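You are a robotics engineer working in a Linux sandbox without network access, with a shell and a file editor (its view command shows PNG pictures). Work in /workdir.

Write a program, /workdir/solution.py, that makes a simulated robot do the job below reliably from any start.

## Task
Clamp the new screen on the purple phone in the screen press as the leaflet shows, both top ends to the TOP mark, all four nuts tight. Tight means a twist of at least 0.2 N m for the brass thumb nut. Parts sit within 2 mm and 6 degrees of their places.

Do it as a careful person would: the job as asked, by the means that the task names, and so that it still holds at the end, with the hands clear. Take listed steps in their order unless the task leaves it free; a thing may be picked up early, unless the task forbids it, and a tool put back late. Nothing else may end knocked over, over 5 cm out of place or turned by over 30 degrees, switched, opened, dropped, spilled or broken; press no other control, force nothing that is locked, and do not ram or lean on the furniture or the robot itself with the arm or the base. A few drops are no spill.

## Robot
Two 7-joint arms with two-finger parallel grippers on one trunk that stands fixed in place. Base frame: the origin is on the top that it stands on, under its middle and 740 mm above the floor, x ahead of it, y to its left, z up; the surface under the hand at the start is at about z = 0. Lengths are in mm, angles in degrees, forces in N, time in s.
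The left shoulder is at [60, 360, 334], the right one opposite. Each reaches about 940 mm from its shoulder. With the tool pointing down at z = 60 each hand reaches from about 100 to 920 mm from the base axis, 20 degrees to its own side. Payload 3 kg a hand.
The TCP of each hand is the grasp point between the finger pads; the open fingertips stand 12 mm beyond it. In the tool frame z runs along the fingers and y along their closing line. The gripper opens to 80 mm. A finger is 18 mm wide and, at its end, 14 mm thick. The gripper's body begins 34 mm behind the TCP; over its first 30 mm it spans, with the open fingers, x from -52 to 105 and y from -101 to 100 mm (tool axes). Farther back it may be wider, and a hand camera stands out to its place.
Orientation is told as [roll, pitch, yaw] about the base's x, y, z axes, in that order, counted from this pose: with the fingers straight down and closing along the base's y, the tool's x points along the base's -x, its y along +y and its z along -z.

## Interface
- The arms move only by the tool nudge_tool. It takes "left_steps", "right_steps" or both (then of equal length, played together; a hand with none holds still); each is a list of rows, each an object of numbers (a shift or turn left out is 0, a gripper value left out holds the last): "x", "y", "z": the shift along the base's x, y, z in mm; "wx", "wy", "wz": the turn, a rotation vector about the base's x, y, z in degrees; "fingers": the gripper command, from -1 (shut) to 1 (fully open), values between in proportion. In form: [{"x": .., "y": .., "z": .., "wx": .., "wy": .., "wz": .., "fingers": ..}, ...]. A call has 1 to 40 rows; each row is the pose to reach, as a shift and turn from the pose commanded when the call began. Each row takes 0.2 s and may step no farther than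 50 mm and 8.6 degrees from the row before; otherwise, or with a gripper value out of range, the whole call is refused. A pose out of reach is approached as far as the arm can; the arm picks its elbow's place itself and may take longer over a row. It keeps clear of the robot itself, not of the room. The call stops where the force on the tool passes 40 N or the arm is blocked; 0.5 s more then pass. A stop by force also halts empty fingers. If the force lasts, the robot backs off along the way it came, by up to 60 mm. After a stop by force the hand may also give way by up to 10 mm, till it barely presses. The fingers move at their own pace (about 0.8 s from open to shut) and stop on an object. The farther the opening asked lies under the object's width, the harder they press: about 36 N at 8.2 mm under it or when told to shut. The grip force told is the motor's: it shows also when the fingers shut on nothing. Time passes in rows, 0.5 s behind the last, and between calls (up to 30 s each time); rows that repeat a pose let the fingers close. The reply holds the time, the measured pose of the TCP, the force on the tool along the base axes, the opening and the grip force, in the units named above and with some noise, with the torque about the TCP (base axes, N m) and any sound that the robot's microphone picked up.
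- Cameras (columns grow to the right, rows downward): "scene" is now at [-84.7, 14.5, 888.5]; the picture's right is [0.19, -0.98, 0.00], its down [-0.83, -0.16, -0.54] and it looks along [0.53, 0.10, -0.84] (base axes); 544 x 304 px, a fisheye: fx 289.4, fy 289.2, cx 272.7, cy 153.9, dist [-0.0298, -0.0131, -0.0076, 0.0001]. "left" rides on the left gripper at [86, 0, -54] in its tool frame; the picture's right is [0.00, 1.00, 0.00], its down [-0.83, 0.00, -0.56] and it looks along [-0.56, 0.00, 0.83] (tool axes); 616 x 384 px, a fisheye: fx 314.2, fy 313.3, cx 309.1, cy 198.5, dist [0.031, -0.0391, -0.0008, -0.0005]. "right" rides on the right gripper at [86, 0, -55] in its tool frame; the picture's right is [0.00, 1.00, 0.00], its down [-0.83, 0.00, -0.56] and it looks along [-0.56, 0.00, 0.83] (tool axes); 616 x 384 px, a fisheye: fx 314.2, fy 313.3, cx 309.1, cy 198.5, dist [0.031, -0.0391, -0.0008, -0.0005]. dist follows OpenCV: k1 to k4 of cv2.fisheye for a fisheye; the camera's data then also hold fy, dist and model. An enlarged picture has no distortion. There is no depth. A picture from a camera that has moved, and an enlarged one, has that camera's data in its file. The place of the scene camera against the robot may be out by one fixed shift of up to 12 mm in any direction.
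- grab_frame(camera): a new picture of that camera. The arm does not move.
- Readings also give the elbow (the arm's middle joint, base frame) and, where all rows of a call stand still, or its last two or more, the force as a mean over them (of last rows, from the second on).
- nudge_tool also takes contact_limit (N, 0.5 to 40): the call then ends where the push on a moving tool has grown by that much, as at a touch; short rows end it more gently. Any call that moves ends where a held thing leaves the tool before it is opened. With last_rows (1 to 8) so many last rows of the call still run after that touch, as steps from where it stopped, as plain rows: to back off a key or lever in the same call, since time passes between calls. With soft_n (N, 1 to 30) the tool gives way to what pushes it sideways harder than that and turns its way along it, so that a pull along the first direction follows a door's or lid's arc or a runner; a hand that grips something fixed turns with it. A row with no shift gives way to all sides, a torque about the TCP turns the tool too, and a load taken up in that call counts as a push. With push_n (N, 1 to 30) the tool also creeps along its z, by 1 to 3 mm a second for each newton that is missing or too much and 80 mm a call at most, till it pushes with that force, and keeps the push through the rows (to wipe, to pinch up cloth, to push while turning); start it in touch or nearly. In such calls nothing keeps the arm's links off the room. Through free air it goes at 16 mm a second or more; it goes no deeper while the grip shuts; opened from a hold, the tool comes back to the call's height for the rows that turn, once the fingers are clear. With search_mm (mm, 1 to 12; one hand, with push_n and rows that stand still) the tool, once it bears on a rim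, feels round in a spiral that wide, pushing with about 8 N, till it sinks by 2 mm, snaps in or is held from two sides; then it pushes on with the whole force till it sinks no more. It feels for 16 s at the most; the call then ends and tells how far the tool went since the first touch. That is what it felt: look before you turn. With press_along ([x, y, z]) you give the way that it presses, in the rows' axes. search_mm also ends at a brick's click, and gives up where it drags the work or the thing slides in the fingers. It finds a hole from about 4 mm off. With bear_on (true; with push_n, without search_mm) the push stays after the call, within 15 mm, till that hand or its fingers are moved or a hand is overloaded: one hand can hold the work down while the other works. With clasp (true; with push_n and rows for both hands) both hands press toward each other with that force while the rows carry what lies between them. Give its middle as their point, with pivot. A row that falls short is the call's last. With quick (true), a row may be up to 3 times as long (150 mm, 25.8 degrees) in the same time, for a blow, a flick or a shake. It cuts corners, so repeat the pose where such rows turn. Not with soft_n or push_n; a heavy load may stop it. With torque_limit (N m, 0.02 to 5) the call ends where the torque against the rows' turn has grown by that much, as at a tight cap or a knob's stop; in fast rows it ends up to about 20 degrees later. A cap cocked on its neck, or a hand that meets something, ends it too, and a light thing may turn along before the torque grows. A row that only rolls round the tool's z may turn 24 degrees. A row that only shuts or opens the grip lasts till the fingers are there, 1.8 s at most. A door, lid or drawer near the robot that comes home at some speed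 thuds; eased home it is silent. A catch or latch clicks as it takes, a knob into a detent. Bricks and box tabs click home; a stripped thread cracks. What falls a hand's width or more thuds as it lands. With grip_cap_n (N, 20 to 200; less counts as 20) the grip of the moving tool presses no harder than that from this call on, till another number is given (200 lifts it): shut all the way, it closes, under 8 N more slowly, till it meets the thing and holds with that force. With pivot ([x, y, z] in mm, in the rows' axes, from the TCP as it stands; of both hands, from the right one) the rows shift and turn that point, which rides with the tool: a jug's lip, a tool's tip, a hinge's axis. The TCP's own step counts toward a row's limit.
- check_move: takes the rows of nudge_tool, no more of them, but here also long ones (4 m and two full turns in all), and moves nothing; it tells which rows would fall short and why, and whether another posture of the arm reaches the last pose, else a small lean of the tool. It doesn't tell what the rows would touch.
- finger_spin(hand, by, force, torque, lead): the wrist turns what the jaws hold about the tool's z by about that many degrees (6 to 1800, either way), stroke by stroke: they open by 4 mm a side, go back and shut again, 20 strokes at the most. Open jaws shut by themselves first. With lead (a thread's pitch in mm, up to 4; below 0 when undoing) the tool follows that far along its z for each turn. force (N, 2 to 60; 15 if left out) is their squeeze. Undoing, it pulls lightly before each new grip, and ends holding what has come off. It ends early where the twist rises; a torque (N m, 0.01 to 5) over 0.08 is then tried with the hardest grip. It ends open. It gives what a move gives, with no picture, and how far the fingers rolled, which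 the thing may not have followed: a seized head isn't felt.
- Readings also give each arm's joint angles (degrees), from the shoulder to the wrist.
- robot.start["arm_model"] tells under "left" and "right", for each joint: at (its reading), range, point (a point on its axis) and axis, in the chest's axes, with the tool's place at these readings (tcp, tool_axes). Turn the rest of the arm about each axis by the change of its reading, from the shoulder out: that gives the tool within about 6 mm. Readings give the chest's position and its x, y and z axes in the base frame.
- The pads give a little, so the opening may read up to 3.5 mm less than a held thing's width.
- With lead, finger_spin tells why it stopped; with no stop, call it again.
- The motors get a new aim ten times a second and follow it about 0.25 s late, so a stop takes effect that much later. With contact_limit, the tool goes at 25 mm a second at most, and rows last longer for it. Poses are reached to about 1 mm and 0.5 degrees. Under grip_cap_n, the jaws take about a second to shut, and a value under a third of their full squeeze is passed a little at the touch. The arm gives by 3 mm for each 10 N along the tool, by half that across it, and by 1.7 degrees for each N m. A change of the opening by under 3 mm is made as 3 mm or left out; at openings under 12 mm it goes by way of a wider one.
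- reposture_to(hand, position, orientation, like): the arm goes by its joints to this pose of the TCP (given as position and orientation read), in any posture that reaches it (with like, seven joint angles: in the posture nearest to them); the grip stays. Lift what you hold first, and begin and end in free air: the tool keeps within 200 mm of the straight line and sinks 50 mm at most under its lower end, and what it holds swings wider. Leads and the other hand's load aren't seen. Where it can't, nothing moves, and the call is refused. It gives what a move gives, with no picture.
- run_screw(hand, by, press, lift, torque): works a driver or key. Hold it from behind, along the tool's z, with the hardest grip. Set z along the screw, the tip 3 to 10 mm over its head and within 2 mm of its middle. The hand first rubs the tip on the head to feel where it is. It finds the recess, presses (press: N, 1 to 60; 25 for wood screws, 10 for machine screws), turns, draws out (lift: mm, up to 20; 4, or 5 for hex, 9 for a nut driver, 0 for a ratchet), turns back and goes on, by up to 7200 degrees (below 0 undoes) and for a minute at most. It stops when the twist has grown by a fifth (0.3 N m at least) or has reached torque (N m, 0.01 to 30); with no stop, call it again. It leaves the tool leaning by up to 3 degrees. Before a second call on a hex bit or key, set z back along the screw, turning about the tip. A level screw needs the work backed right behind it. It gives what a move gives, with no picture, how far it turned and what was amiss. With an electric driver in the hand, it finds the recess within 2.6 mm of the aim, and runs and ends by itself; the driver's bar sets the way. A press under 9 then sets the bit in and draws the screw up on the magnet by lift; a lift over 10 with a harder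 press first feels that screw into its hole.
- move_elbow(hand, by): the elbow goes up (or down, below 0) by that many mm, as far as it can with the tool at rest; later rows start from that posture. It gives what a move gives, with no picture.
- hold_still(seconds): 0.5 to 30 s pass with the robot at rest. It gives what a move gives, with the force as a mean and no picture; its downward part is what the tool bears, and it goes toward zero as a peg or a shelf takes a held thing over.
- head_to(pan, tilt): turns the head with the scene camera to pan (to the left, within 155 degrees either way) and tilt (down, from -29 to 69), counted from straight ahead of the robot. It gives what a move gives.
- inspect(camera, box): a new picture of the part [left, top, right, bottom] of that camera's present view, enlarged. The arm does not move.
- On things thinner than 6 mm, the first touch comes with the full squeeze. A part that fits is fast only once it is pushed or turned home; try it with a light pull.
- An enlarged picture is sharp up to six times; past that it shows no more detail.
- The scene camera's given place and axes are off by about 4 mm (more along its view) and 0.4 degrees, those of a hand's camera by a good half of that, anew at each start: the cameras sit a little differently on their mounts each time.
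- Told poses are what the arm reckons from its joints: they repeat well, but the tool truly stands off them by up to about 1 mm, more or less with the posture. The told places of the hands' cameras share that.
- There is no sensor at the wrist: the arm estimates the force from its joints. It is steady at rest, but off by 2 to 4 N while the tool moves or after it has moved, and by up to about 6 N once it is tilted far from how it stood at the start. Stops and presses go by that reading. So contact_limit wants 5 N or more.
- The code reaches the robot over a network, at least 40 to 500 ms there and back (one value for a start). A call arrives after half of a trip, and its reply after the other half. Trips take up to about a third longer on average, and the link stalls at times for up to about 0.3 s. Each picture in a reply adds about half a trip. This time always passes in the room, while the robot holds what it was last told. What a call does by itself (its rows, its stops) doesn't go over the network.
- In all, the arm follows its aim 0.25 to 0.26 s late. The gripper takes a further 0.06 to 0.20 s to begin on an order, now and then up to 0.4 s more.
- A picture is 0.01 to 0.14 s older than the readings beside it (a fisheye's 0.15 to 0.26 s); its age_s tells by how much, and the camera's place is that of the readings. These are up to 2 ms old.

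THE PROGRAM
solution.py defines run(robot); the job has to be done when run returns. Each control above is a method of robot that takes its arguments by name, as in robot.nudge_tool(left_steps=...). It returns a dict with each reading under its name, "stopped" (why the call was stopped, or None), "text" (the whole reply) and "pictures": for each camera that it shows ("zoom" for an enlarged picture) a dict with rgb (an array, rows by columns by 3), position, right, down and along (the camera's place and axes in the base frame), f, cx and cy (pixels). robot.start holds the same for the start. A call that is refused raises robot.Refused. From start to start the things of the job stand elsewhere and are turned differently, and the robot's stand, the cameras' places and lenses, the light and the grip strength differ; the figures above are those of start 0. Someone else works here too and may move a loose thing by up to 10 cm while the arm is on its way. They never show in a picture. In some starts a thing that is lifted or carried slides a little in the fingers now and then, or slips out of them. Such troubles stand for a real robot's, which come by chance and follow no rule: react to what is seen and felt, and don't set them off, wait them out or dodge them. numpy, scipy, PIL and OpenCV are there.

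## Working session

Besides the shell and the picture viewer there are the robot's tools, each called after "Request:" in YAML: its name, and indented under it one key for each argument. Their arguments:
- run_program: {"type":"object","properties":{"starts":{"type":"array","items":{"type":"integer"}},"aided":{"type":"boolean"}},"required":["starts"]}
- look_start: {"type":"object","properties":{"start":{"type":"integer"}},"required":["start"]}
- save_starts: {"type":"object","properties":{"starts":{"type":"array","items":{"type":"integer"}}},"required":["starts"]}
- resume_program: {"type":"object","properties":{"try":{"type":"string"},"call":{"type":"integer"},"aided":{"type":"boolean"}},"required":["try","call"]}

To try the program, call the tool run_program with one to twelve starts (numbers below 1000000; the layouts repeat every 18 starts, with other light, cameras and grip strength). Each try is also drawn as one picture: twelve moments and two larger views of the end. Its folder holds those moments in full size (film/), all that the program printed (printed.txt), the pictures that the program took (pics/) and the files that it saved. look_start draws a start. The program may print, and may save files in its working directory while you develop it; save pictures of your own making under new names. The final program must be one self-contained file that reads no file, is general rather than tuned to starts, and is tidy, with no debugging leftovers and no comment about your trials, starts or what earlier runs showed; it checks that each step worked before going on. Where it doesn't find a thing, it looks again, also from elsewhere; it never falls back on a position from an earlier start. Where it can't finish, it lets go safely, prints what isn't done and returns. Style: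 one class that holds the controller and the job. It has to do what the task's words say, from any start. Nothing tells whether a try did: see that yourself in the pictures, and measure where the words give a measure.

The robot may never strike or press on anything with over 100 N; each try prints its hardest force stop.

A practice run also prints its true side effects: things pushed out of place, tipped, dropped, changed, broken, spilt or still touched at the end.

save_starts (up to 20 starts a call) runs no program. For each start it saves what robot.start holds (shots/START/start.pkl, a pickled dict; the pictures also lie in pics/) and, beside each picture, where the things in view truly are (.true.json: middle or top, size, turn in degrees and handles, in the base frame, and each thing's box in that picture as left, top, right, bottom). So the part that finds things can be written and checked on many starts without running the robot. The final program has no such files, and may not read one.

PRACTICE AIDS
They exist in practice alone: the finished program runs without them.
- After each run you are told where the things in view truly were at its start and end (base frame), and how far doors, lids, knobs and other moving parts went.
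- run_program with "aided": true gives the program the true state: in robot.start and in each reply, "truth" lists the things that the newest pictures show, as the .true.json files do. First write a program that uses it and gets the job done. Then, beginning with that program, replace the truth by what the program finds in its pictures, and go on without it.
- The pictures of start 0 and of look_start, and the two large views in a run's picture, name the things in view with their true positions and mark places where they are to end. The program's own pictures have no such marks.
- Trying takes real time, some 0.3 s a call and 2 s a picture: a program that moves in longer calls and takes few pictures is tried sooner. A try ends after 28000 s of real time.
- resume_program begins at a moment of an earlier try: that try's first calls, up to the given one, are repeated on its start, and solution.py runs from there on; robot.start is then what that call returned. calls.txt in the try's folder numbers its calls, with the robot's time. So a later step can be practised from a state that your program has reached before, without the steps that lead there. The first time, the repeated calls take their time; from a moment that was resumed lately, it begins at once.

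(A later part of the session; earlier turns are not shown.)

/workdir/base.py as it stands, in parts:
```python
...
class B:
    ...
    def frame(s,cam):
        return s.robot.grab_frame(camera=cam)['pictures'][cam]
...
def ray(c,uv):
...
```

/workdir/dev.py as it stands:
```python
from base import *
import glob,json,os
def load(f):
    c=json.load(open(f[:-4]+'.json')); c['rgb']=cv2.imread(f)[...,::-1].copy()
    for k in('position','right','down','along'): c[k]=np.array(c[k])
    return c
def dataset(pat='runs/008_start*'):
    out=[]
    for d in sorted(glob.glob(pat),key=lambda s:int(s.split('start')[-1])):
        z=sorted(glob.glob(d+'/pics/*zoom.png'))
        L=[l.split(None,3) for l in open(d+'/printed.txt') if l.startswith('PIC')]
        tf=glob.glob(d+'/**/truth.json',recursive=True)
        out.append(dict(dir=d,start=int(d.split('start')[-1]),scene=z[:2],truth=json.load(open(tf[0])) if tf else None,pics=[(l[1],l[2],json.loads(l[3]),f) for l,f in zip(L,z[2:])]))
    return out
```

View /workdir/v/m1.png

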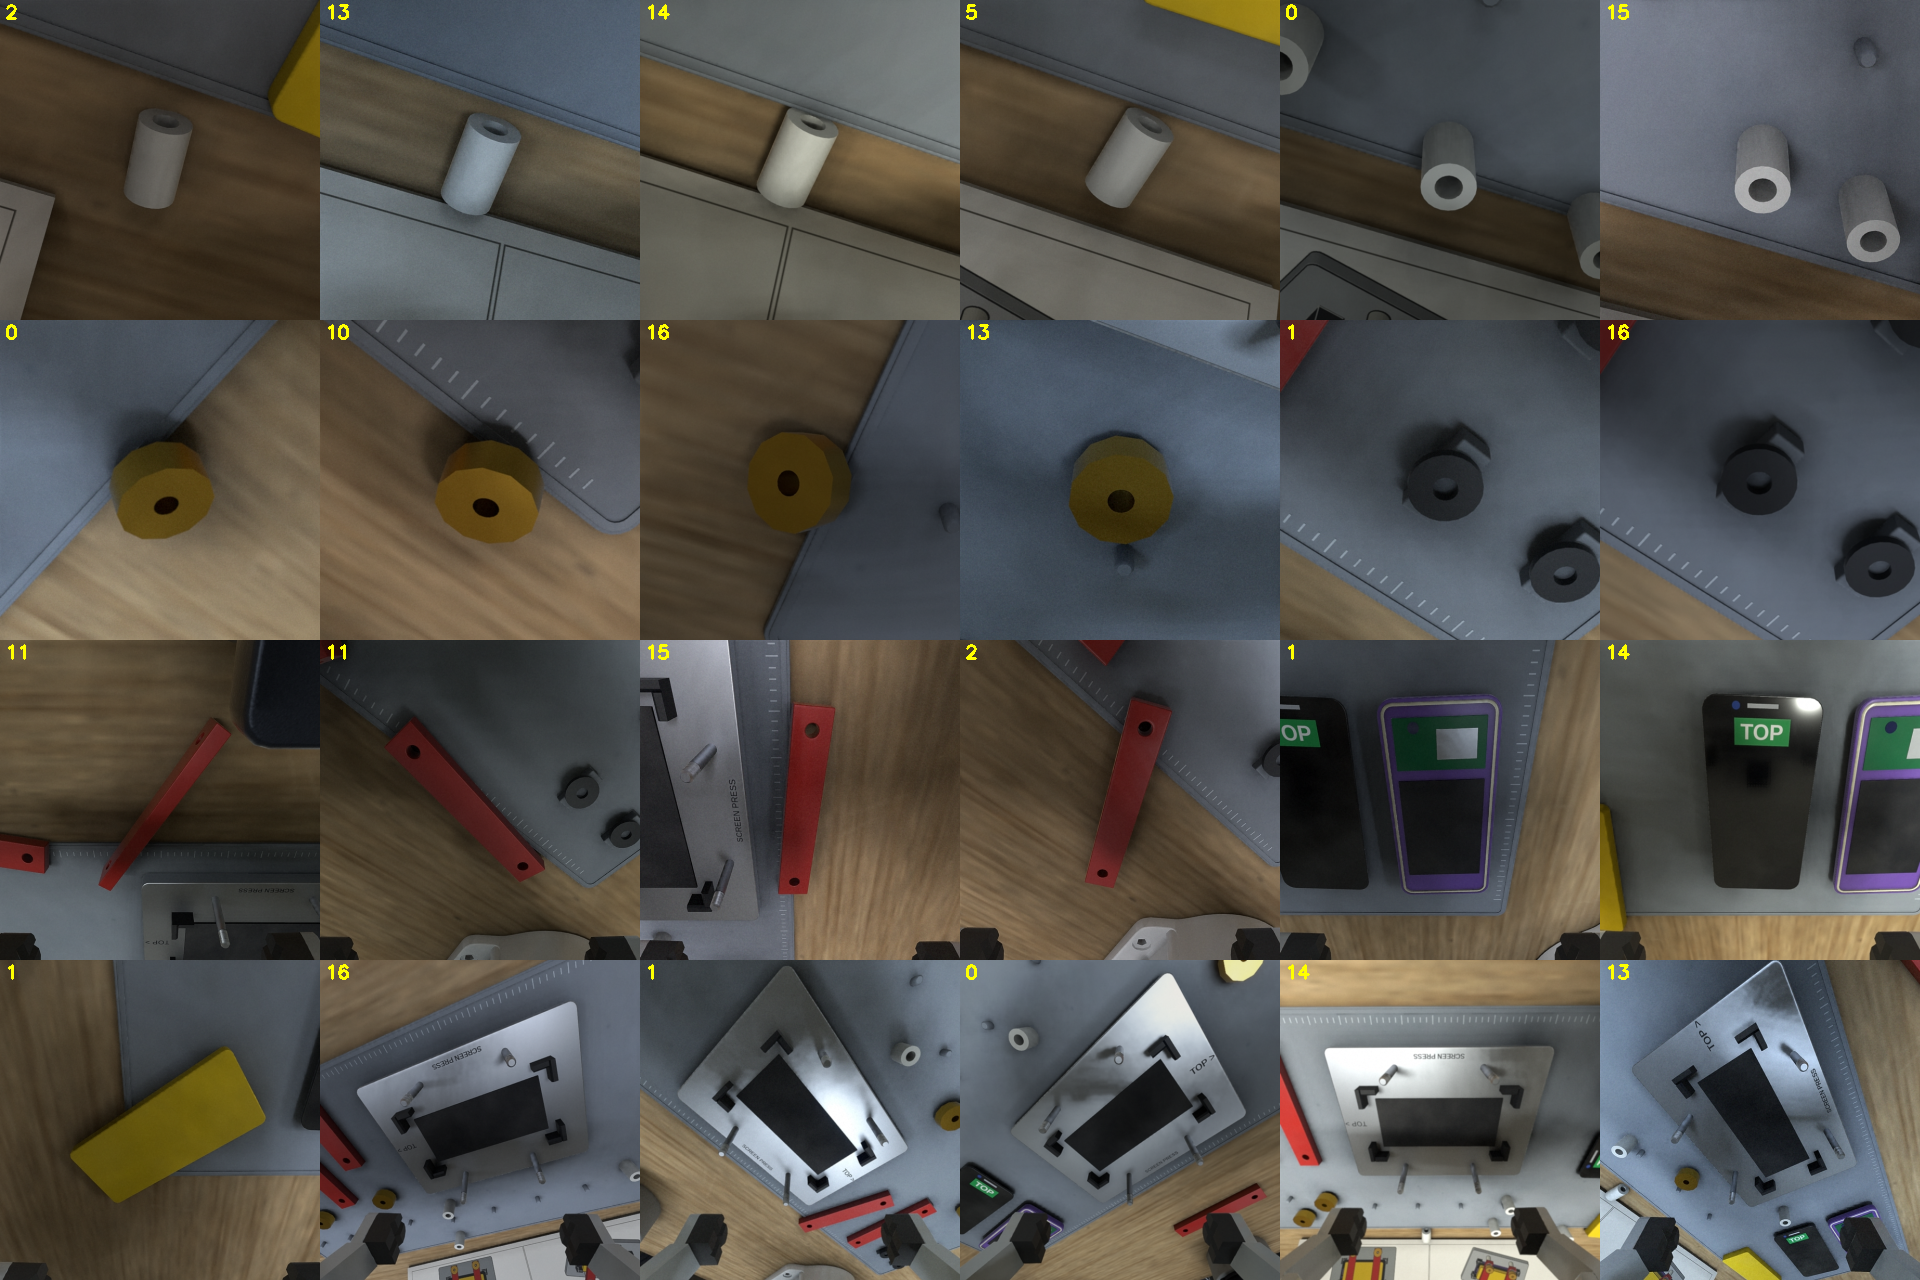

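```bash
cd /workdir; cat > t2.py <<'E'
from dev import *
np.set_printoptions(suppress=True,precision=1,linewidth=150)
def onplane(c,uv,ax,v):
    d=ray(c,np.array(uv)/0.85); p=c['position']; return p+d*((v-p[ax])/d[...,ax])[...,None]
c=load('runs/006_start11/pics/008_zoom.png'); T=np.array([359.8,-130.1,149.3])
f=lambda uv,y:(onplane(c,uv,1,T[1]+y)-T)*[-1,1,-1]
print('cam',f([[162,203],[134,236],[160,255],[191,222]],15))
print('box',f([[340,195],[378,195],[378,252]],16))
print('hand',f([[262,186],[329,186],[262,320],[331,320]],95))
print('flange',f([[236,288],[364,288],[236,380],[368,400]],0))
c=load('runs/006_start11/pics/009_zoom.png')
print('finger',f([[706-524,75],[815-524,75],[760-524,57],[696-524,350],[829-524,350],[620-524,420],[897-524,420]],22))
c=load('runs/006_start11/pics/011_zoom.png'); T=np.array([359.9,-129.7,149.1])
g=lambda uv,y:(onplane(c,uv,1,T[1]+y)-T)*[-1,1,-1]
print('hand yaw90 (y,x,z)',g([[1153-1048,200],[1456-1048,200],[1300-1048,184],[1160-1048,300]],15), g([[1276-1048,203],[1330-1048,267]],52))
print('link7 handle',g([[1345-1048,310],[1440-1048,310],[1440-1048,345],[1350-1048,370]],60))
c=load('runs/006_start11/pics/012_zoom.png')
print('pads',g([[187,630-524],[116,630-524],[187,714-524],[110,714-524],[64,795-524],[135,795-524],[305,630-524],[372,630-524]],9))
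E
python3 t2.py
cat > geo.py <<'E'
"""Clamps a new screen on the phone in the screen press, in the order of the leaflet.

Lengths are in mm and angles in degrees. A pose is a 4x4 matrix. A solid is a prism with rounded
corners: (pose, half sizes, corner radius). A part's own frame lies at its middle, x along its length
(toward its top end) and z up. The press's frame lies on the middle of its bed, x toward the TOP mark.
"""
import itertools
from types import SimpleNamespace

import cv2
import numpy as np
from scipy.optimize import least_squares
from scipy.spatial.transform import Rotation

# ---------------------------------------------------------------------------------------- dimensions

# Length, width, height and corner radius.
SIZE = {'phone': (132, 64, 8, 9), 'screen': (132, 64, 2, 9), 'pad': (116, 50, 10, 4), 'bar': (128, 22, 10, 0),
        'sleeve': (14, 14, 22, 7), 'washer': (20, 20, 3, 10), 'nut': (26, 26, 15, 13)}
BORE = {'sleeve': 3.5, 'washer': 3.3, 'nut': 3.3, 'bar': 3.5}
ROUND = ('sleeve', 'washer', 'nut')
NUT_HEAD = 10
MAT_TOP, BED_TOP, PLATE_TOP, GUIDE_TOP, STUD_TOP = 3, 14.5, -1.5, 12.1, 43.1
STUDS = ((38, 52), (-38, -52), (38, -52), (-38, 52))
LEAFLET_WIDTH, LEAFLET_SLOPE = 420, 57

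# ------------------------------------------------------------------------------------------ geometry

UP = np.array([0., 0., 1.])


def shift(x=0., y=0., z=0.):
    pose = np.eye(4)
    pose[:3, 3] = x, y, z
    return pose


def turn(x=0., y=0., z=0.):
    """The pose of a rotation vector."""
    pose = np.eye(4)
    pose[:3, :3] = cv2.Rodrigues(np.radians([float(x), float(y), float(z)]))[0]
    return pose


def inverse(pose):
    result = np.eye(4)
    result[:3, :3] = pose[:3, :3].T
    result[:3, 3] = -pose[:3, 3] @ pose[:3, :3]
    return result


def apply(pose, points):
    return np.asarray(points, float) @ pose[:3, :3].T + pose[:3, 3]


def place_of(pose):
    return pose[:3, 3].copy()


def moved(pose, by=(0, 0, 0), rotation=(0, 0, 0)):
    """The pose shifted, and turned about its own origin, along the axes of the outer frame."""
    result = turn(*rotation) @ pose
    result[:3, 3] = pose[:3, 3] + by
    return result


def rotation_between(start, end):
    return Rotation.from_matrix(end[:3, :3] @ start[:3, :3].T).as_rotvec(degrees=True)


def unit(vectors):
    vectors = np.asarray(vectors, float)
    return vectors / np.maximum(np.linalg.norm(vectors, axis=-1, keepdims=True), 1e-9)


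def angle(a, b):
    return float(np.degrees(np.arccos(np.clip(unit(a) @ unit(b), -1, 1))))


def heading(vector):
    return float(np.degrees(np.arctan2(vector[1], vector[0])))


def wrap(degrees):
    return (degrees + 180) % 360 - 180


def box(xs, ys, zs, radius=0, pose=np.eye(4)):
    """The solid that spans three ranges in the frame of pose."""
    ranges = np.array([xs, ys, zs], float)
    return pose @ shift(*ranges.mean(1)), np.abs(ranges[:, 1] - ranges[:, 0]) / 2, radius


def part_solid(kind, pose):
    return pose, np.array(SIZE[kind][:3]) / 2, SIZE[kind][3]


def distance(solid, points):
    """Signed distance of points from a solid."""
    pose, half, radius = solid
    over = np.abs((points - pose[:3, 3]) @ pose[:3, :3]) - half
    x, y, z = over[..., 0] + radius, over[..., 1] + radius, over[..., 2]
    side = np.hypot(np.maximum(x, 0), np.maximum(y, 0)) + np.minimum(np.maximum(x, y), 0) - radius
    return np.hypot(np.maximum(side, 0), np.maximum(z, 0)) + np.minimum(np.maximum(side, z), 0)


def hidden(points, eye, solids):
    """Which points a solid hides from the eye."""
    sight = points[:, None] + unit(eye - points)[:, None] * np.r_[2:30:1.5, 30:130:3][:, None]
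    result = np.zeros(len(points), bool)
    for solid in solids:
        result |= (distance(solid, sight) < 0).any(1)
    return result


def height_span(kind, pose):
    """The lowest and the highest z of a part."""
    half, along = np.array(SIZE[kind][:3]) / 2, np.abs(pose[2, :3])
    reach = half[0] * np.hypot(*along[:2]) + half[2] * along[2] if kind in ROUND else half @ along
    return pose[2, 3] - reach, pose[2, 3] + reach


def press_solids(pose):
    solids = [box((-95, 95), (-67.5, 67.5), (-BED_TOP, 0), 5, pose)]
    for x, y in STUDS:
        i, j = np.sign(x), np.sign(y)
        solids += [box((x - 3, x + 3), (y - 3, y + 3), (0, STUD_TOP), 3, pose),
                   box((66.5 * i, 71.5 * i), (20.5 * j, 37.5 * j), (0, GUIDE_TOP), 0, pose),
                   box((54.5 * i, 71.5 * i), (32.5 * j, 37.5 * j), (0, GUIDE_TOP), 0, pose)]
    return solids

E
cat > vis.py <<'E'
from geo import *
# -------------------------------------------------------------------------------------------- vision


def make_camera(picture):
    """A picture with its lens and its pose (x right, y down, z along the view)."""
    pose = shift(*picture['position'])
    pose[:3, :3] = Rotation.from_matrix(np.array([picture[k] for k in ('right', 'down', 'along')]).T).as_matrix()
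    return SimpleNamespace(pose=pose, focus=np.array([picture['f'], picture.get('fy', picture['f'])]),
                           centre=np.array([picture['cx'], picture['cy']]), fisheye=picture.get('dist'),
                           image=cv2.GaussianBlur(np.asarray(picture['rgb'], np.float32), (0, 0), 0.8))


def posed(camera, pose):
    return SimpleNamespace(**{**vars(camera), 'pose': pose})


def project(camera, points):
    local = (np.asarray(points, float) - camera.pose[:3, 3]) @ camera.pose[:3, :3]
    if camera.fisheye is None:
        scale = 1 / np.maximum(local[..., 2], 1e-3)
    else:
        radius = np.hypot(local[..., 0], local[..., 1])
        theta = np.arctan2(radius, local[..., 2])
        scale = theta * np.polyval(np.r_[camera.fisheye[::-1], 1], np.minimum(theta, 1.3) ** 2) / np.maximum(radius, 1e-9)
    return local[..., :2] * scale[..., None] * camera.focus + camera.centre


def in_picture(camera, pixels, margin=2):
    return ((pixels >= margin) & (pixels <= np.array(camera.image.shape[1::-1]) - 1 - margin)).all(-1)


def sample(camera, pixels):
    pixels = pixels.astype(np.float32)
    return cv2.remap(camera.image, pixels[..., 0], pixels[..., 1], cv2.INTER_LINEAR, borderMode=cv2.BORDER_REPLICATE)


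def drop_to(eye, points, z):
    """Where the lines of sight through the points meet the height z."""
    return eye + (points - eye) * ((z - eye[2]) / (points[..., 2:] - eye[2]))


def top_view(camera, centre, half, step):
    """The picture laid onto the level plane through centre: rows along x, columns along y."""
    i, j = np.ceil(np.asarray(half) / step * np.ones(2)).astype(int)
    xs, ys = np.meshgrid(np.arange(-i, i + 1) * step, np.arange(-j, j + 1) * step, indexing='ij')
    points = np.stack([xs, ys, np.zeros_like(xs)], -1) + centre
    pixels = project(camera, points)
    blur = 0.35 * step * camera.focus[0] / np.linalg.norm(camera.pose[:3, 3] - centre)
    if blur > 0.8:
        camera = SimpleNamespace(image=cv2.GaussianBlur(camera.image, (0, 0), blur))
    return sample(camera, pixels), points, in_picture(camera, pixels)


def colour_mask(colour, image):
    red, green, blue = np.moveaxis(image + 3, -1, 0)
    if colour == 'red':
        return (red > 1.6 * green) & (red > 1.55 * blue) & (blue > 0.6 * green)
    if colour == 'yellow':
        return ((blue < 0.46 * green) | (green > 225) & (blue < 0.8 * green)) & (red < 1.75 * green) & (red > 0.9 * green)
    if colour == 'purple':
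        return (blue > 1.35 * green) & (red > 1.08 * green)
    if colour == 'green':
        return (green > 1.4 * red) & (green > 1.12 * blue)
    return np.max([red, green, blue], 0) < 1.42 * np.min([red, green, blue], 0)


COLOUR = {'phone': 'purple', 'screen': 'grey', 'pad': 'yellow', 'bar': 'red', 'sleeve': 'grey', 'washer': 'grey',
          'nut': 'yellow'}


# An edge model has a row for each sample: its point, its tangent, and the normals of the wall and the cap that meet there.
def line(start, end, count, wall=(0, 0, 0), cap=UP):
    start, end = np.array(start, float), np.array(end, float)
    points = start + (np.arange(count)[:, None] + 0.5) / count * (end - start)
    return np.stack(np.broadcast_arrays(points, unit(end - start), np.array(wall, float), np.array(cap, float)), 1)


def circle(radius, z, count, cap=1, wall=1, x=0., y=0.):
    around = (np.arange(count) + 0.5) * 2 * np.pi / count
    out = np.stack([np.cos(around), np.sin(around), np.zeros(count)], 1)
    return np.stack(np.broadcast_arrays(out * radius + (x, y, z), np.cross(UP, out), out * wall, UP * cap), 1)


def rectangle(half_x, half_y, z, corner, counts, cap=1):
    x, y = half_x - corner, half_y - corner
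    return np.concatenate([edge for s in (-1, 1) for edge in (
        line((-x, s * half_y, z), (x, s * half_y, z), counts[0], (0, s, 0), UP * cap),
        line((s * half_x, -y, z), (s * half_x, y, z), counts[1], (s, 0, 0), UP * cap))])


def edge_model(kind):
    """The sharp edges of a thing, and its cylinders (x, y, radius, lower z, upper z)."""
    if kind == 'leaflet':
        half, rise = LEAFLET_WIDTH / 2, 110 * np.array([np.cos(np.radians(LEAFLET_SLOPE)), 0, np.sin(np.radians(LEAFLET_SLOPE))])
        return np.concatenate([line((0, -half, 0), (0, half, 0), 30)]
                              + [line((0, y, 0), rise + (0, y, 0), 18) for y in (-half, half)]), []
    if kind == 'press':
        edges = [rectangle(59.2, 26.2, -0.3, 2, (20, 10)), rectangle(94.8, 67.5, PLATE_TOP, 8, (16, 12))]
        for x, y in STUDS:
            i, j = np.sign(x), np.sign(y)
            edges += [circle(2, STUD_TOP, 8, x=x, y=y),
                      line((71.5 * i, 36.5 * j, GUIDE_TOP), (71.5 * i, 21.5 * j, GUIDE_TOP), 5, cap=(-i, 0, 0)),
                      line((70.5 * i, 37.5 * j, GUIDE_TOP), (55.5 * i, 37.5 * j, GUIDE_TOP), 5, cap=(0, -j, 0)),
                      line((71.5 * i, 36.5 * j, PLATE_TOP), (71.5 * i, 21.5 * j, PLATE_TOP), 5, cap=(i, 0, 0)),
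                      line((70.5 * i, 37.5 * j, PLATE_TOP), (55.5 * i, 37.5 * j, PLATE_TOP), 5, cap=(0, j, 0))]
        return np.concatenate(edges), [(x, y, 2.97, 12, 41) for x, y in STUDS]
    length, width, height, corner = SIZE[kind]
    top = height / 2
    if kind in ROUND:
        radius = corner * (0.977 if kind == 'nut' else 0.995)
        bottom = top - NUT_HEAD if kind == 'nut' else -top
        edges = [circle(radius, top, 36), circle(radius, bottom, 36, -1),
                 circle(BORE[kind], top, 20, 1, 0), circle(BORE[kind], -top, 20, -1, 0)]
        return np.concatenate(edges), [] if kind == 'washer' else [(0, 0, radius, bottom, top)]
    edges = [rectangle(length / 2, width / 2, top * cap, corner + 1, (20, 8), cap) for cap in (1, -1)]
    if kind == 'bar':
        edges += [circle(BORE[kind], top * cap, 12, cap, 0, x) for cap in (1, -1) for x in (-52, 52)]
    return np.concatenate(edges), []


EDGES = {kind: edge_model(kind) for kind in (*SIZE, 'press', 'leaflet')}


def visible_edges(kind, pose, eye, occluders=()):
    """Points and tangents, in the thing's frame, of the edges that the eye sees."""
    edges, cylinders = EDGES[kind]
    local_eye = apply(inverse(pose), eye)
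    facing = np.einsum('nkj,nj->nk', edges[:, 2:], unit(local_eye - edges[:, 0]))
    seen = [edges[facing.max(1) > np.where(edges[:, 2].any(1), 0, 0.12)]]
    for x, y, radius, low, high in cylinders:
        toward = (local_eye - (x, y, 0)) * (1, 1, 0)
        if np.linalg.norm(toward) > 0.2 * np.linalg.norm(local_eye):
            lean = radius / np.linalg.norm(toward)
            for side in (-1, 1):
                foot = (x, y, 0) + radius * (lean * unit(toward) + side * np.sqrt(1 - lean ** 2) * np.cross(UP, unit(toward)))
                seen.append(line(foot + UP * low, foot + UP * high, 8))
    seen = np.concatenate(seen)
    seen = seen[~hidden(apply(pose, seen[:, 0]), eye, occluders)]
    return seen[:, 0], seen[:, 1]


def match_edges(camera, pose, points, tangents, reach):
    """For each edge sample the picture's edge across it: pixel, normal and strength (0 where there is none)."""
    pixels = project(camera, apply(pose, points))
    along = unit(project(camera, apply(pose, points + 0.1 * tangents)) - pixels)
    normals = along[:, ::-1] * (-1, 1)
    offsets = np.arange(-np.ceil(reach) - 1, np.ceil(reach) + 1.1, 0.5)
    across = pixels[:, None] + offsets[:, None] * normals[:, None]
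    profile = np.mean([sample(camera, across + k * along[:, None]) for k in (-2, -1, 0, 1, 2)], 0)
    contrast = np.linalg.norm(profile[:, 4:] - profile[:, :-4], axis=2) / np.sqrt(profile[:, 2:-2].mean(2) + 10)
    before, here, after = contrast[:, :-2], contrast[:, 1:-1], contrast[:, 2:]
    nearness = np.exp(-(offsets[3:-3] / reach) ** 2 * 1.5)
    merit = np.where((here >= before) & (here > after) & (here > 0.35), here / (here + 1.2) * nearness, 0)
    rows, best = np.arange(len(points)), merit.argmax(1)
    before, here, after = before[rows, best], here[rows, best], after[rows, best]
    offset = offsets[best + 3] + 0.25 * (before - after) / np.minimum(before - 2 * here + after, -1e-6)
    strength = np.where((merit[rows, best] > 0) & in_picture(camera, pixels, 4), np.minimum(here / 1.0, 1), 0)
    return pixels + normals * np.clip(offset, -reach, reach)[:, None], normals, strength


def fit(cameras, kind, pose, reach, spread, occluders=()):
    """Draws a pose onto the edges in the pictures; returns it and the share of its edges that are there.

    reach is how far off the edges may be, spread how far the pose may be: along and about x, y and z.
    """
    start, stiffness = pose, 1 / np.asarray(spread, float) ** 2
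    scales = [camera.focus[0] / np.linalg.norm(place_of(camera.pose) - place_of(pose)) for camera in cameras]
    score = 0
    for share in (1, 0.7, 0.5, 0.3, 0.15, 0):
        if share in (1, 0.5, 0.15):
            models = [visible_edges(kind, pose, place_of(camera.pose), occluders) for camera in cameras]
        found = [(camera, points, max(2.5, share * reach * scale), *match_edges(camera, pose, points, tangents, max(2.5, share * reach * scale)))
                 for camera, scale, (points, tangents) in zip(cameras, scales, models) if len(points)]
        if not found:
            return start, 0

        def errors(trial):
            return np.concatenate([((project(c, apply(trial, p)) - q) * n).sum(1) for c, p, _, q, n, _ in found])

        strength = np.concatenate([f[5] for f in found])
        tolerance = np.concatenate([np.full(len(f[1]), f[2] / 3) for f in found])
        for _ in range(3):
            error = errors(pose)
            slope = np.stack([errors(moved(pose, d[:3], d[3:])) - error for d in np.eye(6) * 0.01], 1) / 0.01
            weight = strength / (1 + (error / tolerance) ** 2) / (2 * tolerance) ** 2
            drift = np.r_[place_of(pose) - place_of(start), rotation_between(start, pose)]
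            step = -np.linalg.solve(slope.T @ (slope * weight[:, None]) + np.diag(stiffness),
                                    slope.T @ (weight * error) + stiffness * drift)
            pose = moved(pose, step[:3], step[3:])
        framed = np.concatenate([in_picture(f[0], f[3], 4) for f in found])
        slack = np.concatenate([np.full(len(f[1]), max(1.0, 0.3 * scale)) for f, scale in zip(found, scales)])
        score = (strength * np.exp(-0.5 * (errors(pose) / slack) ** 2)).sum() / max(framed.sum(), 0.6 * len(framed), 25)
    return pose, float(score)


def slide_templates(camera, kind, poses, radius, step, occluders=()):
    """Slides each pose level through the picture, by up to radius; returns (merit, best place), the best first."""
    eye = place_of(camera.pose)
    centre = np.mean([place_of(pose) for pose in poses], 0)
    templates = []
    for pose in poses:
        points, tangents = visible_edges(kind, pose, eye, occluders)
        flat = drop_to(eye, apply(pose, points), centre[2])
        along = drop_to(eye, apply(pose, points + 0.1 * tangents), centre[2]) - flat
        bins = np.round(np.arctan2(along[:, 0], -along[:, 1]) / np.pi * 8).astype(int) % 8
        templates.append((np.round((flat - centre)[:, :2] / step).astype(int), bins))
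    slide = int(np.ceil(radius / step))
    half = min(max(np.abs(cells).max(initial=0) for cells, _ in templates), 300) + slide + 1
    image, _, valid = top_view(camera, centre, half * step, step)
    middle = image.shape[0] // 2
    image = np.sqrt(image + 10)
    by_x, by_y = cv2.Sobel(image, -1, 0, 1), cv2.Sobel(image, -1, 1, 0)
    total = np.sqrt((by_x ** 2 + by_y ** 2).sum(2)) + 1e-6
    response = []
    for direction in np.arange(8) * np.pi / 8:
        part = np.linalg.norm(by_x * np.cos(direction) + by_y * np.sin(direction), axis=2)
        edge = (part / total) ** 8 * total ** 2 / (total ** 2 + 2.5 ** 2) * valid
        response.append(cv2.GaussianBlur(cv2.dilate(edge.astype(np.float32), np.ones((3, 3))), (0, 0), 0.7))
    results = []
    for pose, (cells, bins) in zip(poses, templates):
        merit = np.zeros((2 * slide + 1,) * 2, np.float32)
        for (i, j), k in zip(cells + middle, bins):
            if slide <= min(i, j) and max(i, j) + slide < image.shape[0]:
                merit += response[k][i - slide:i + slide + 1, j - slide:j + slide + 1]
        best = np.array(np.unravel_index(merit.argmax(), merit.shape)) - slide
        results.append((merit.max() / max(len(cells), 25), shift(*best * step * (eye[2] - pose[2, 3]) / (eye[2] - centre[2])) @ pose))
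    return sorted(results, key=lambda result: -result[0])


def colour_share(camera, kind, pose, occluders=()):
    """How much of a part's upper side has the part's colour."""
    half, eye = np.array(SIZE[kind][:3]) / 2, place_of(camera.pose)
    around = np.linspace(0, 2 * np.pi, 24, endpoint=False)
    ring = np.stack([np.cos(around), np.sin(around), np.zeros(24)], 1)
    if kind in ROUND:
        points = 0.75 * half * ring + UP * half * np.sign(apply(inverse(pose), eye)[2]) * (0.3 if kind == 'nut' else 0.6)
    elif kind == 'phone':
        points = np.stack([np.repeat([-56, -53, 53, 56], 6), np.tile(np.linspace(-20, 20, 6), 4), np.full(24, 3)], 1)
    else:
        points = half * (ring * (0.7, 0.5, 0) + UP * 0.5 * np.sign(pose[2, 2]))
    points = apply(pose, points)
    pixels = project(camera, points)
    seen = in_picture(camera, pixels) & ~hidden(points, eye, occluders)
    share = colour_mask(COLOUR[kind], sample(camera, pixels[None])[0])[seen].sum() / max(seen.sum(), 1)
    return min(1, 2 * share) if kind == 'phone' else share


def locate(camera, kind, poses, radius, spread, occluders=(), tries=4):
    """The best fit of a thing near one of the given poses, and its score from 0 to 1."""
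    pixel = np.linalg.norm(place_of(camera.pose) - place_of(poses[0])) / camera.focus[0]
    step = max(0.6 if kind in ROUND else 1.0, 0.8 * pixel) * (2 if kind == 'leaflet' else 1)
    best = poses[0], 0
    for _, pose in slide_templates(camera, kind, poses, radius, step, occluders)[:tries]:
        pose, score = fit([camera], kind, pose, 2.5 * step, spread, occluders)
        if kind in COLOUR:
            score *= min(1, 0.3 + colour_share(camera, kind, pose, occluders))
        if score > best[1]:
            best = pose, score
        if score > 0.85:
            break
    return best


def resting_poses(kind, place, floor, yaws=None):
    """The ways in which a part may rest on a floor, as seen through place."""
    if kind in ROUND:
        leans = {'sleeve': [(90, 10, 180)], 'washer': [(15, 60, 360)],
                 'nut': [(20, 45, 360), (40, 30, 360), (90, 20, 360), (180, 360, 360)]}[kind]
        turns = [np.eye(4)] + [turn(z=yaw) @ turn(y=lean) for lean, step, end in leans for yaw in range(0, end, step)]
    else:
        yaws = np.arange(0, 180, 2.5) if yaws is None else yaws
        turns = [turn(z=yaw) @ turn(x=roll) for roll in ((0, 90) if kind == 'bar' else (0,)) for yaw in yaws]
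    return [shift(place[0], place[1], floor - height_span(kind, pose)[0]) @ pose for pose in turns]

E
cat > dv.py <<'E'
from vis import *
import dev,glob,json,time
np.set_printoptions(suppress=True,precision=2,linewidth=170)
def cam(f): return make_camera(dev.load(f))
def draw(c,items,occ=()):
    im=np.clip(c.image[...,::-1]*(110/c.image.mean()),0,255).astype(np.uint8).copy()
    for kind,pose in items:
        P,T=visible_edges(kind,pose,place_of(c.pose),occ)
        for u in project(c,apply(pose,P)):
            if abs(u).max()<5000: cv2.circle(im,tuple((u*16).astype(int)),20,(0,255,0),-1,cv2.LINE_AA,4)
    return im
def desc(p): return '%s yaw %.1f tilt %.1f'%(place_of(p),heading(p[:3,0]),angle(p[:3,2],UP))
E
cat > t3.py <<'E'
from dv import *
import pickle
def calibrate(cams,poses):
    press=poses[0]; press=shift(*np.mean([place_of(p) for p in poses],0)[:2],BED_TOP)@turn(z=heading(press[:3,0]))
    obs=[]
    for c,p in zip(cams,poses):
        P,T=visible_edges('press',p,place_of(c.pose)); obs.append((P,*match_edges(c,p,P,T,2.5)))
    def res(x):
        fix=shift(*x[:3])@turn(*x[3:6]); pr=moved(press,(x[6],x[7],0),(0,0,x[8])); r=[]
        for c,(P,q,n,s),e in zip(cams,obs,x[9:].reshape(-1,6)):
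            r.append(((project(posed(c,moved(c.pose@fix,e[:3],e[3:])),apply(pr,P))-q)*n).sum(1)*s/0.5)
        return np.concatenate(r)
    def full(x):
        r=res(x); r=np.sign(r)*np.sqrt(np.log1p(r*r))
        return np.r_[r,x[:3]/2.5,x[3:6]/0.25,(x[9:].reshape(-1,6)/[.15,.15,.15,.03,.03,.03]).ravel()]
    x=np.zeros(9+6*len(cams))
    x=least_squares(lambda x:np.r_[res(x)*.3,full(x)[-len(x)+3:]],x).x
    x=least_squares(full,x).x
    return shift(*x[:3])@turn(*x[3:6]),moved(press,(x[6],x[7],0),(0,0,x[8])),x,np.median(abs(res(x)))*.5
out={}
for d in dev.dataset():
    for h in('right','left'):
        ps=[p for p in d['pics'] if p[0]=='press' and p[1]==h]
        cams=[cam(p[3]) for p in ps]; t=time.time()
        R=[locate(c,'press',[shift(*ps[0][2])@turn(z=-90+a) for a in(-3,0,3)],15,(10,10,5,1,1,3),tries=1) for c in cams]
        fix,press,x,m=calibrate(cams,[r[0] for r in R])
        out[d['start'],h]=fix,press
        print(d['start'],h,np.array([r[1] for r in R]),x[:6],desc(press),'res %.2f slack'%m,abs(x[9:].reshape(-1,6)).max(0),'%.1fs'%(time.time()-t))
pickle.dump(out,open('cal.pkl','wb'))
E
python3 t3.py
```

```text
cam [[ 91.8  15.  -46.5]
 [110.1  15.  -67.9]
 [ 92.8  15.  -80.5]
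 [ 72.5  15.  -59.2]]
box [[-26.   16.  -42.5]
 [-51.   16.  -42.8]
 [-50.2  16.  -79.9]]
hand [[ 18.5  95.  -33.5]
 [-15.1  95.  -33.8]
 [ 18.9  95.  -99.1]
 [-15.1  95.  -99.5]]
flange [[  45.     0.  -105.8]
 [ -42.4    0.  -106.7]
 [  45.2    0.  -166.8]
 [ -43.7    0.  -180.7]]
finger [[ 11.4  22.   11.2]
 [ -6.6  22.   11. ]
 [  2.5  22.   14.1]
 [ 13.5  22.  -34.1]
 [ -8.4  22.  -34.4]
 [ 26.   22.  -45.4]
 [-19.3  22.  -45.9]]
hand yaw90 (y,x,z) [[ 101.8   15.   -42.4]
 [ -98.1   15.   -44.6]
 [   4.6   15.   -33. ]
 [  96.6   15.  -107.3]] [[ 17.8  52.  -43.1]
 [-13.2  52.  -80.3]]
link7 handle [[ -21.    60.  -102.6]
 [ -74.2   60.  -103.1]
 [ -73.6   60.  -122.2]
 [ -23.3   60.  -135.3]]
pads [[ 14.7   9.   13. ]
 [ 29.7   9.   13.2]
 [ 14.9   9.   -4.7]
 [ 31.1   9.   -4.5]
 [ 40.8   9.  -21.4]
 [ 25.9   9.  -21.5]
 [-10.1   9.   12.7]
 [-24.2   9.   12.6]]
0 right [0.85 0.85 0.84] [-0.78 -0.34 -1.87  0.02 -0.01  0.02] [313.17 -15.03  14.5 ] yaw -90.2 tilt 0.0 res 0.35 slack [0.06 0.08 0.12 0.03 0.05 0.04] 0.3s
0 left [0.82 0.77] [ 0.88  0.2  -0.45 -0.    0.05  0.02] [311.66 -14.23  14.5 ] yaw -90.1 tilt 0.0 res 0.43 slack [0.   0.   0.1  0.02 0.02 0.  ] 0.4s
1 right [0.88 0.85 0.85] [-1.43  0.02  3.28  0.31 -0.1  -0.04] [262.89 -65.25  14.5 ] yaw -89.9 tilt 0.0 res 0.29 slack [0.1  0.08 0.11 0.03 0.02 0.02] 0.3s
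1 left [0.84 0.84] [-1.82 -1.31 -0.19 -0.02 -0.13 -0.07] [263.49 -66.11  14.5 ] yaw -89.7 tilt 0.0 res 0.38 slack [0.   0.   0.03 0.03 0.02 0.  ] 0.2s
2 right [0.85 0.85 0.87] [ 1.59 -0.47 -0.4   0.05 -0.15 -0.13] [262.35  35.34  14.5 ] yaw -90.1 tilt 0.0 res 0.30 slack [0.18 0.13 0.13 0.01 0.02 0.03] 0.3s
2 left [0.92 0.87] [ 0.16  1.44 -1.8   0.17 -0.16 -0.11] [261.11  33.65  14.5 ] yaw -90.0 tilt 0.0 res 0.23 slack [0.   0.   0.06 0.02 0.02 0.01] 0.2s
5 right [0.87 0.85 0.86] [-1.14  0.28  1.56  0.12 -0.09 -0.04] [262.63  35.65  14.5 ] yaw -90.4 tilt 0.0 res 0.29 slack [0.01 0.01 0.06 0.02 0.02 0.02] 0.3s
5 left [0.91 0.88] [-0.92 -1.47 -1.74 -0.05 -0.05 -0.02] [262.69  35.54  14.5 ] yaw -90.2 tilt 0.0 res 0.26 slack [0.   0.   0.09 0.04 0.04 0.01] 0.2s
10 right [0.84 0.84 0.85] [-1.16  0.7  -0.97  0.12  0.04  0.06] [313.95 -15.51  14.5 ] yaw -90.0 tilt 0.0 res 0.32 slack [0.04 0.06 0.22 0.03 0.04 0.02] 0.3s
10 left [0.67 0.56] [-1.16  1.82  6.53  0.72 -0.03 -0.01] [313.26 -13.99  14.5 ] yaw -89.9 tilt 0.0 res 0.29 slack [0.01 0.   0.09 0.02 0.02 0.05] 0.3s
11 right [0.87 0.83 0.84] [ 2.55  3.58 -0.9   0.02  0.07 -0.02] [262.92  34.99  14.5 ] yaw -89.8 tilt 0.0 res 0.32 slack [0.01 0.01 0.2  0.01 0.03 0.02] 0.3s
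11 left [0.9  0.86] [2.9  0.8  1.87 0.08 0.2  0.07] [264.25  35.07  14.5 ] yaw -89.9 tilt 0.0 res 0.25 slack [0.   0.01 0.18 0.04 0.04 0.02] 0.2s
13 right [0.88 0.89 0.86] [-0.24 -0.73  4.16  0.18  0.14  0.1 ] [313.29 -15.07  14.5 ] yaw -90.4 tilt 0.0 res 0.27 slack [0.05 0.1  0.1  0.01 0.02 0.01] 0.3s
13 left [0.91 0.86] [-0.8   0.79 -1.02 -0.07  0.08  0.05] [314.36 -14.75  14.5 ] yaw -90.0 tilt 0.0 res 0.27 slack [0.   0.   0.04 0.03 0.03 0.  ] 0.2s
14 right [0.85 0.84 0.86] [ 1.06  0.62  1.17  0.07 -0.12 -0.11] [263.01  35.24  14.5 ] yaw -90.0 tilt 0.0 res 0.32 slack [0.03 0.02 0.16 0.01 0.   0.02] 0.2s
14 left [0.85 0.61] [-0.44  0.99 -6.08  0.01  0.24  0.18] [264.02  35.23  14.5 ] yaw -90.0 tilt 0.0 res 0.34 slack [0.   0.   0.36 0.01 0.02 0.  ] 0.5s
15 right [0.89 0.88 0.88] [ 0.56 -0.42 -1.4   0.25 -0.12 -0.08] [311.76 -15.12  14.5 ] yaw -90.3 tilt 0.0 res 0.28 slack [0.02 0.02 0.19 0.02 0.02 0.03] 0.3s
15 left [0.9  0.89] [-2.17  0.96  2.79  0.15  0.1   0.1 ] [312.14 -15.79  14.5 ] yaw -90.0 tilt 0.0 res 0.25 slack [0.01 0.   0.05 0.   0.   0.05] 0.2s
16 right [0.86 0.84 0.87] [ 0.15 -0.32 -0.75  0.04 -0.13 -0.08] [312.63  35.19  14.5 ] yaw -90.3 tilt 0.0 res 0.29 slack [0.06 0.04 0.24 0.01 0.01 0.03] 0.3s
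16 left [0.84 0.82] [-0.75 -0.96 -0.84  0.21  0.18  0.12] [311.57  35.12  14.5 ] yaw -90.1 tilt 0.0 res 0.35 slack [0.   0.   0.01 0.02 0.02 0.02] 0.2s
```

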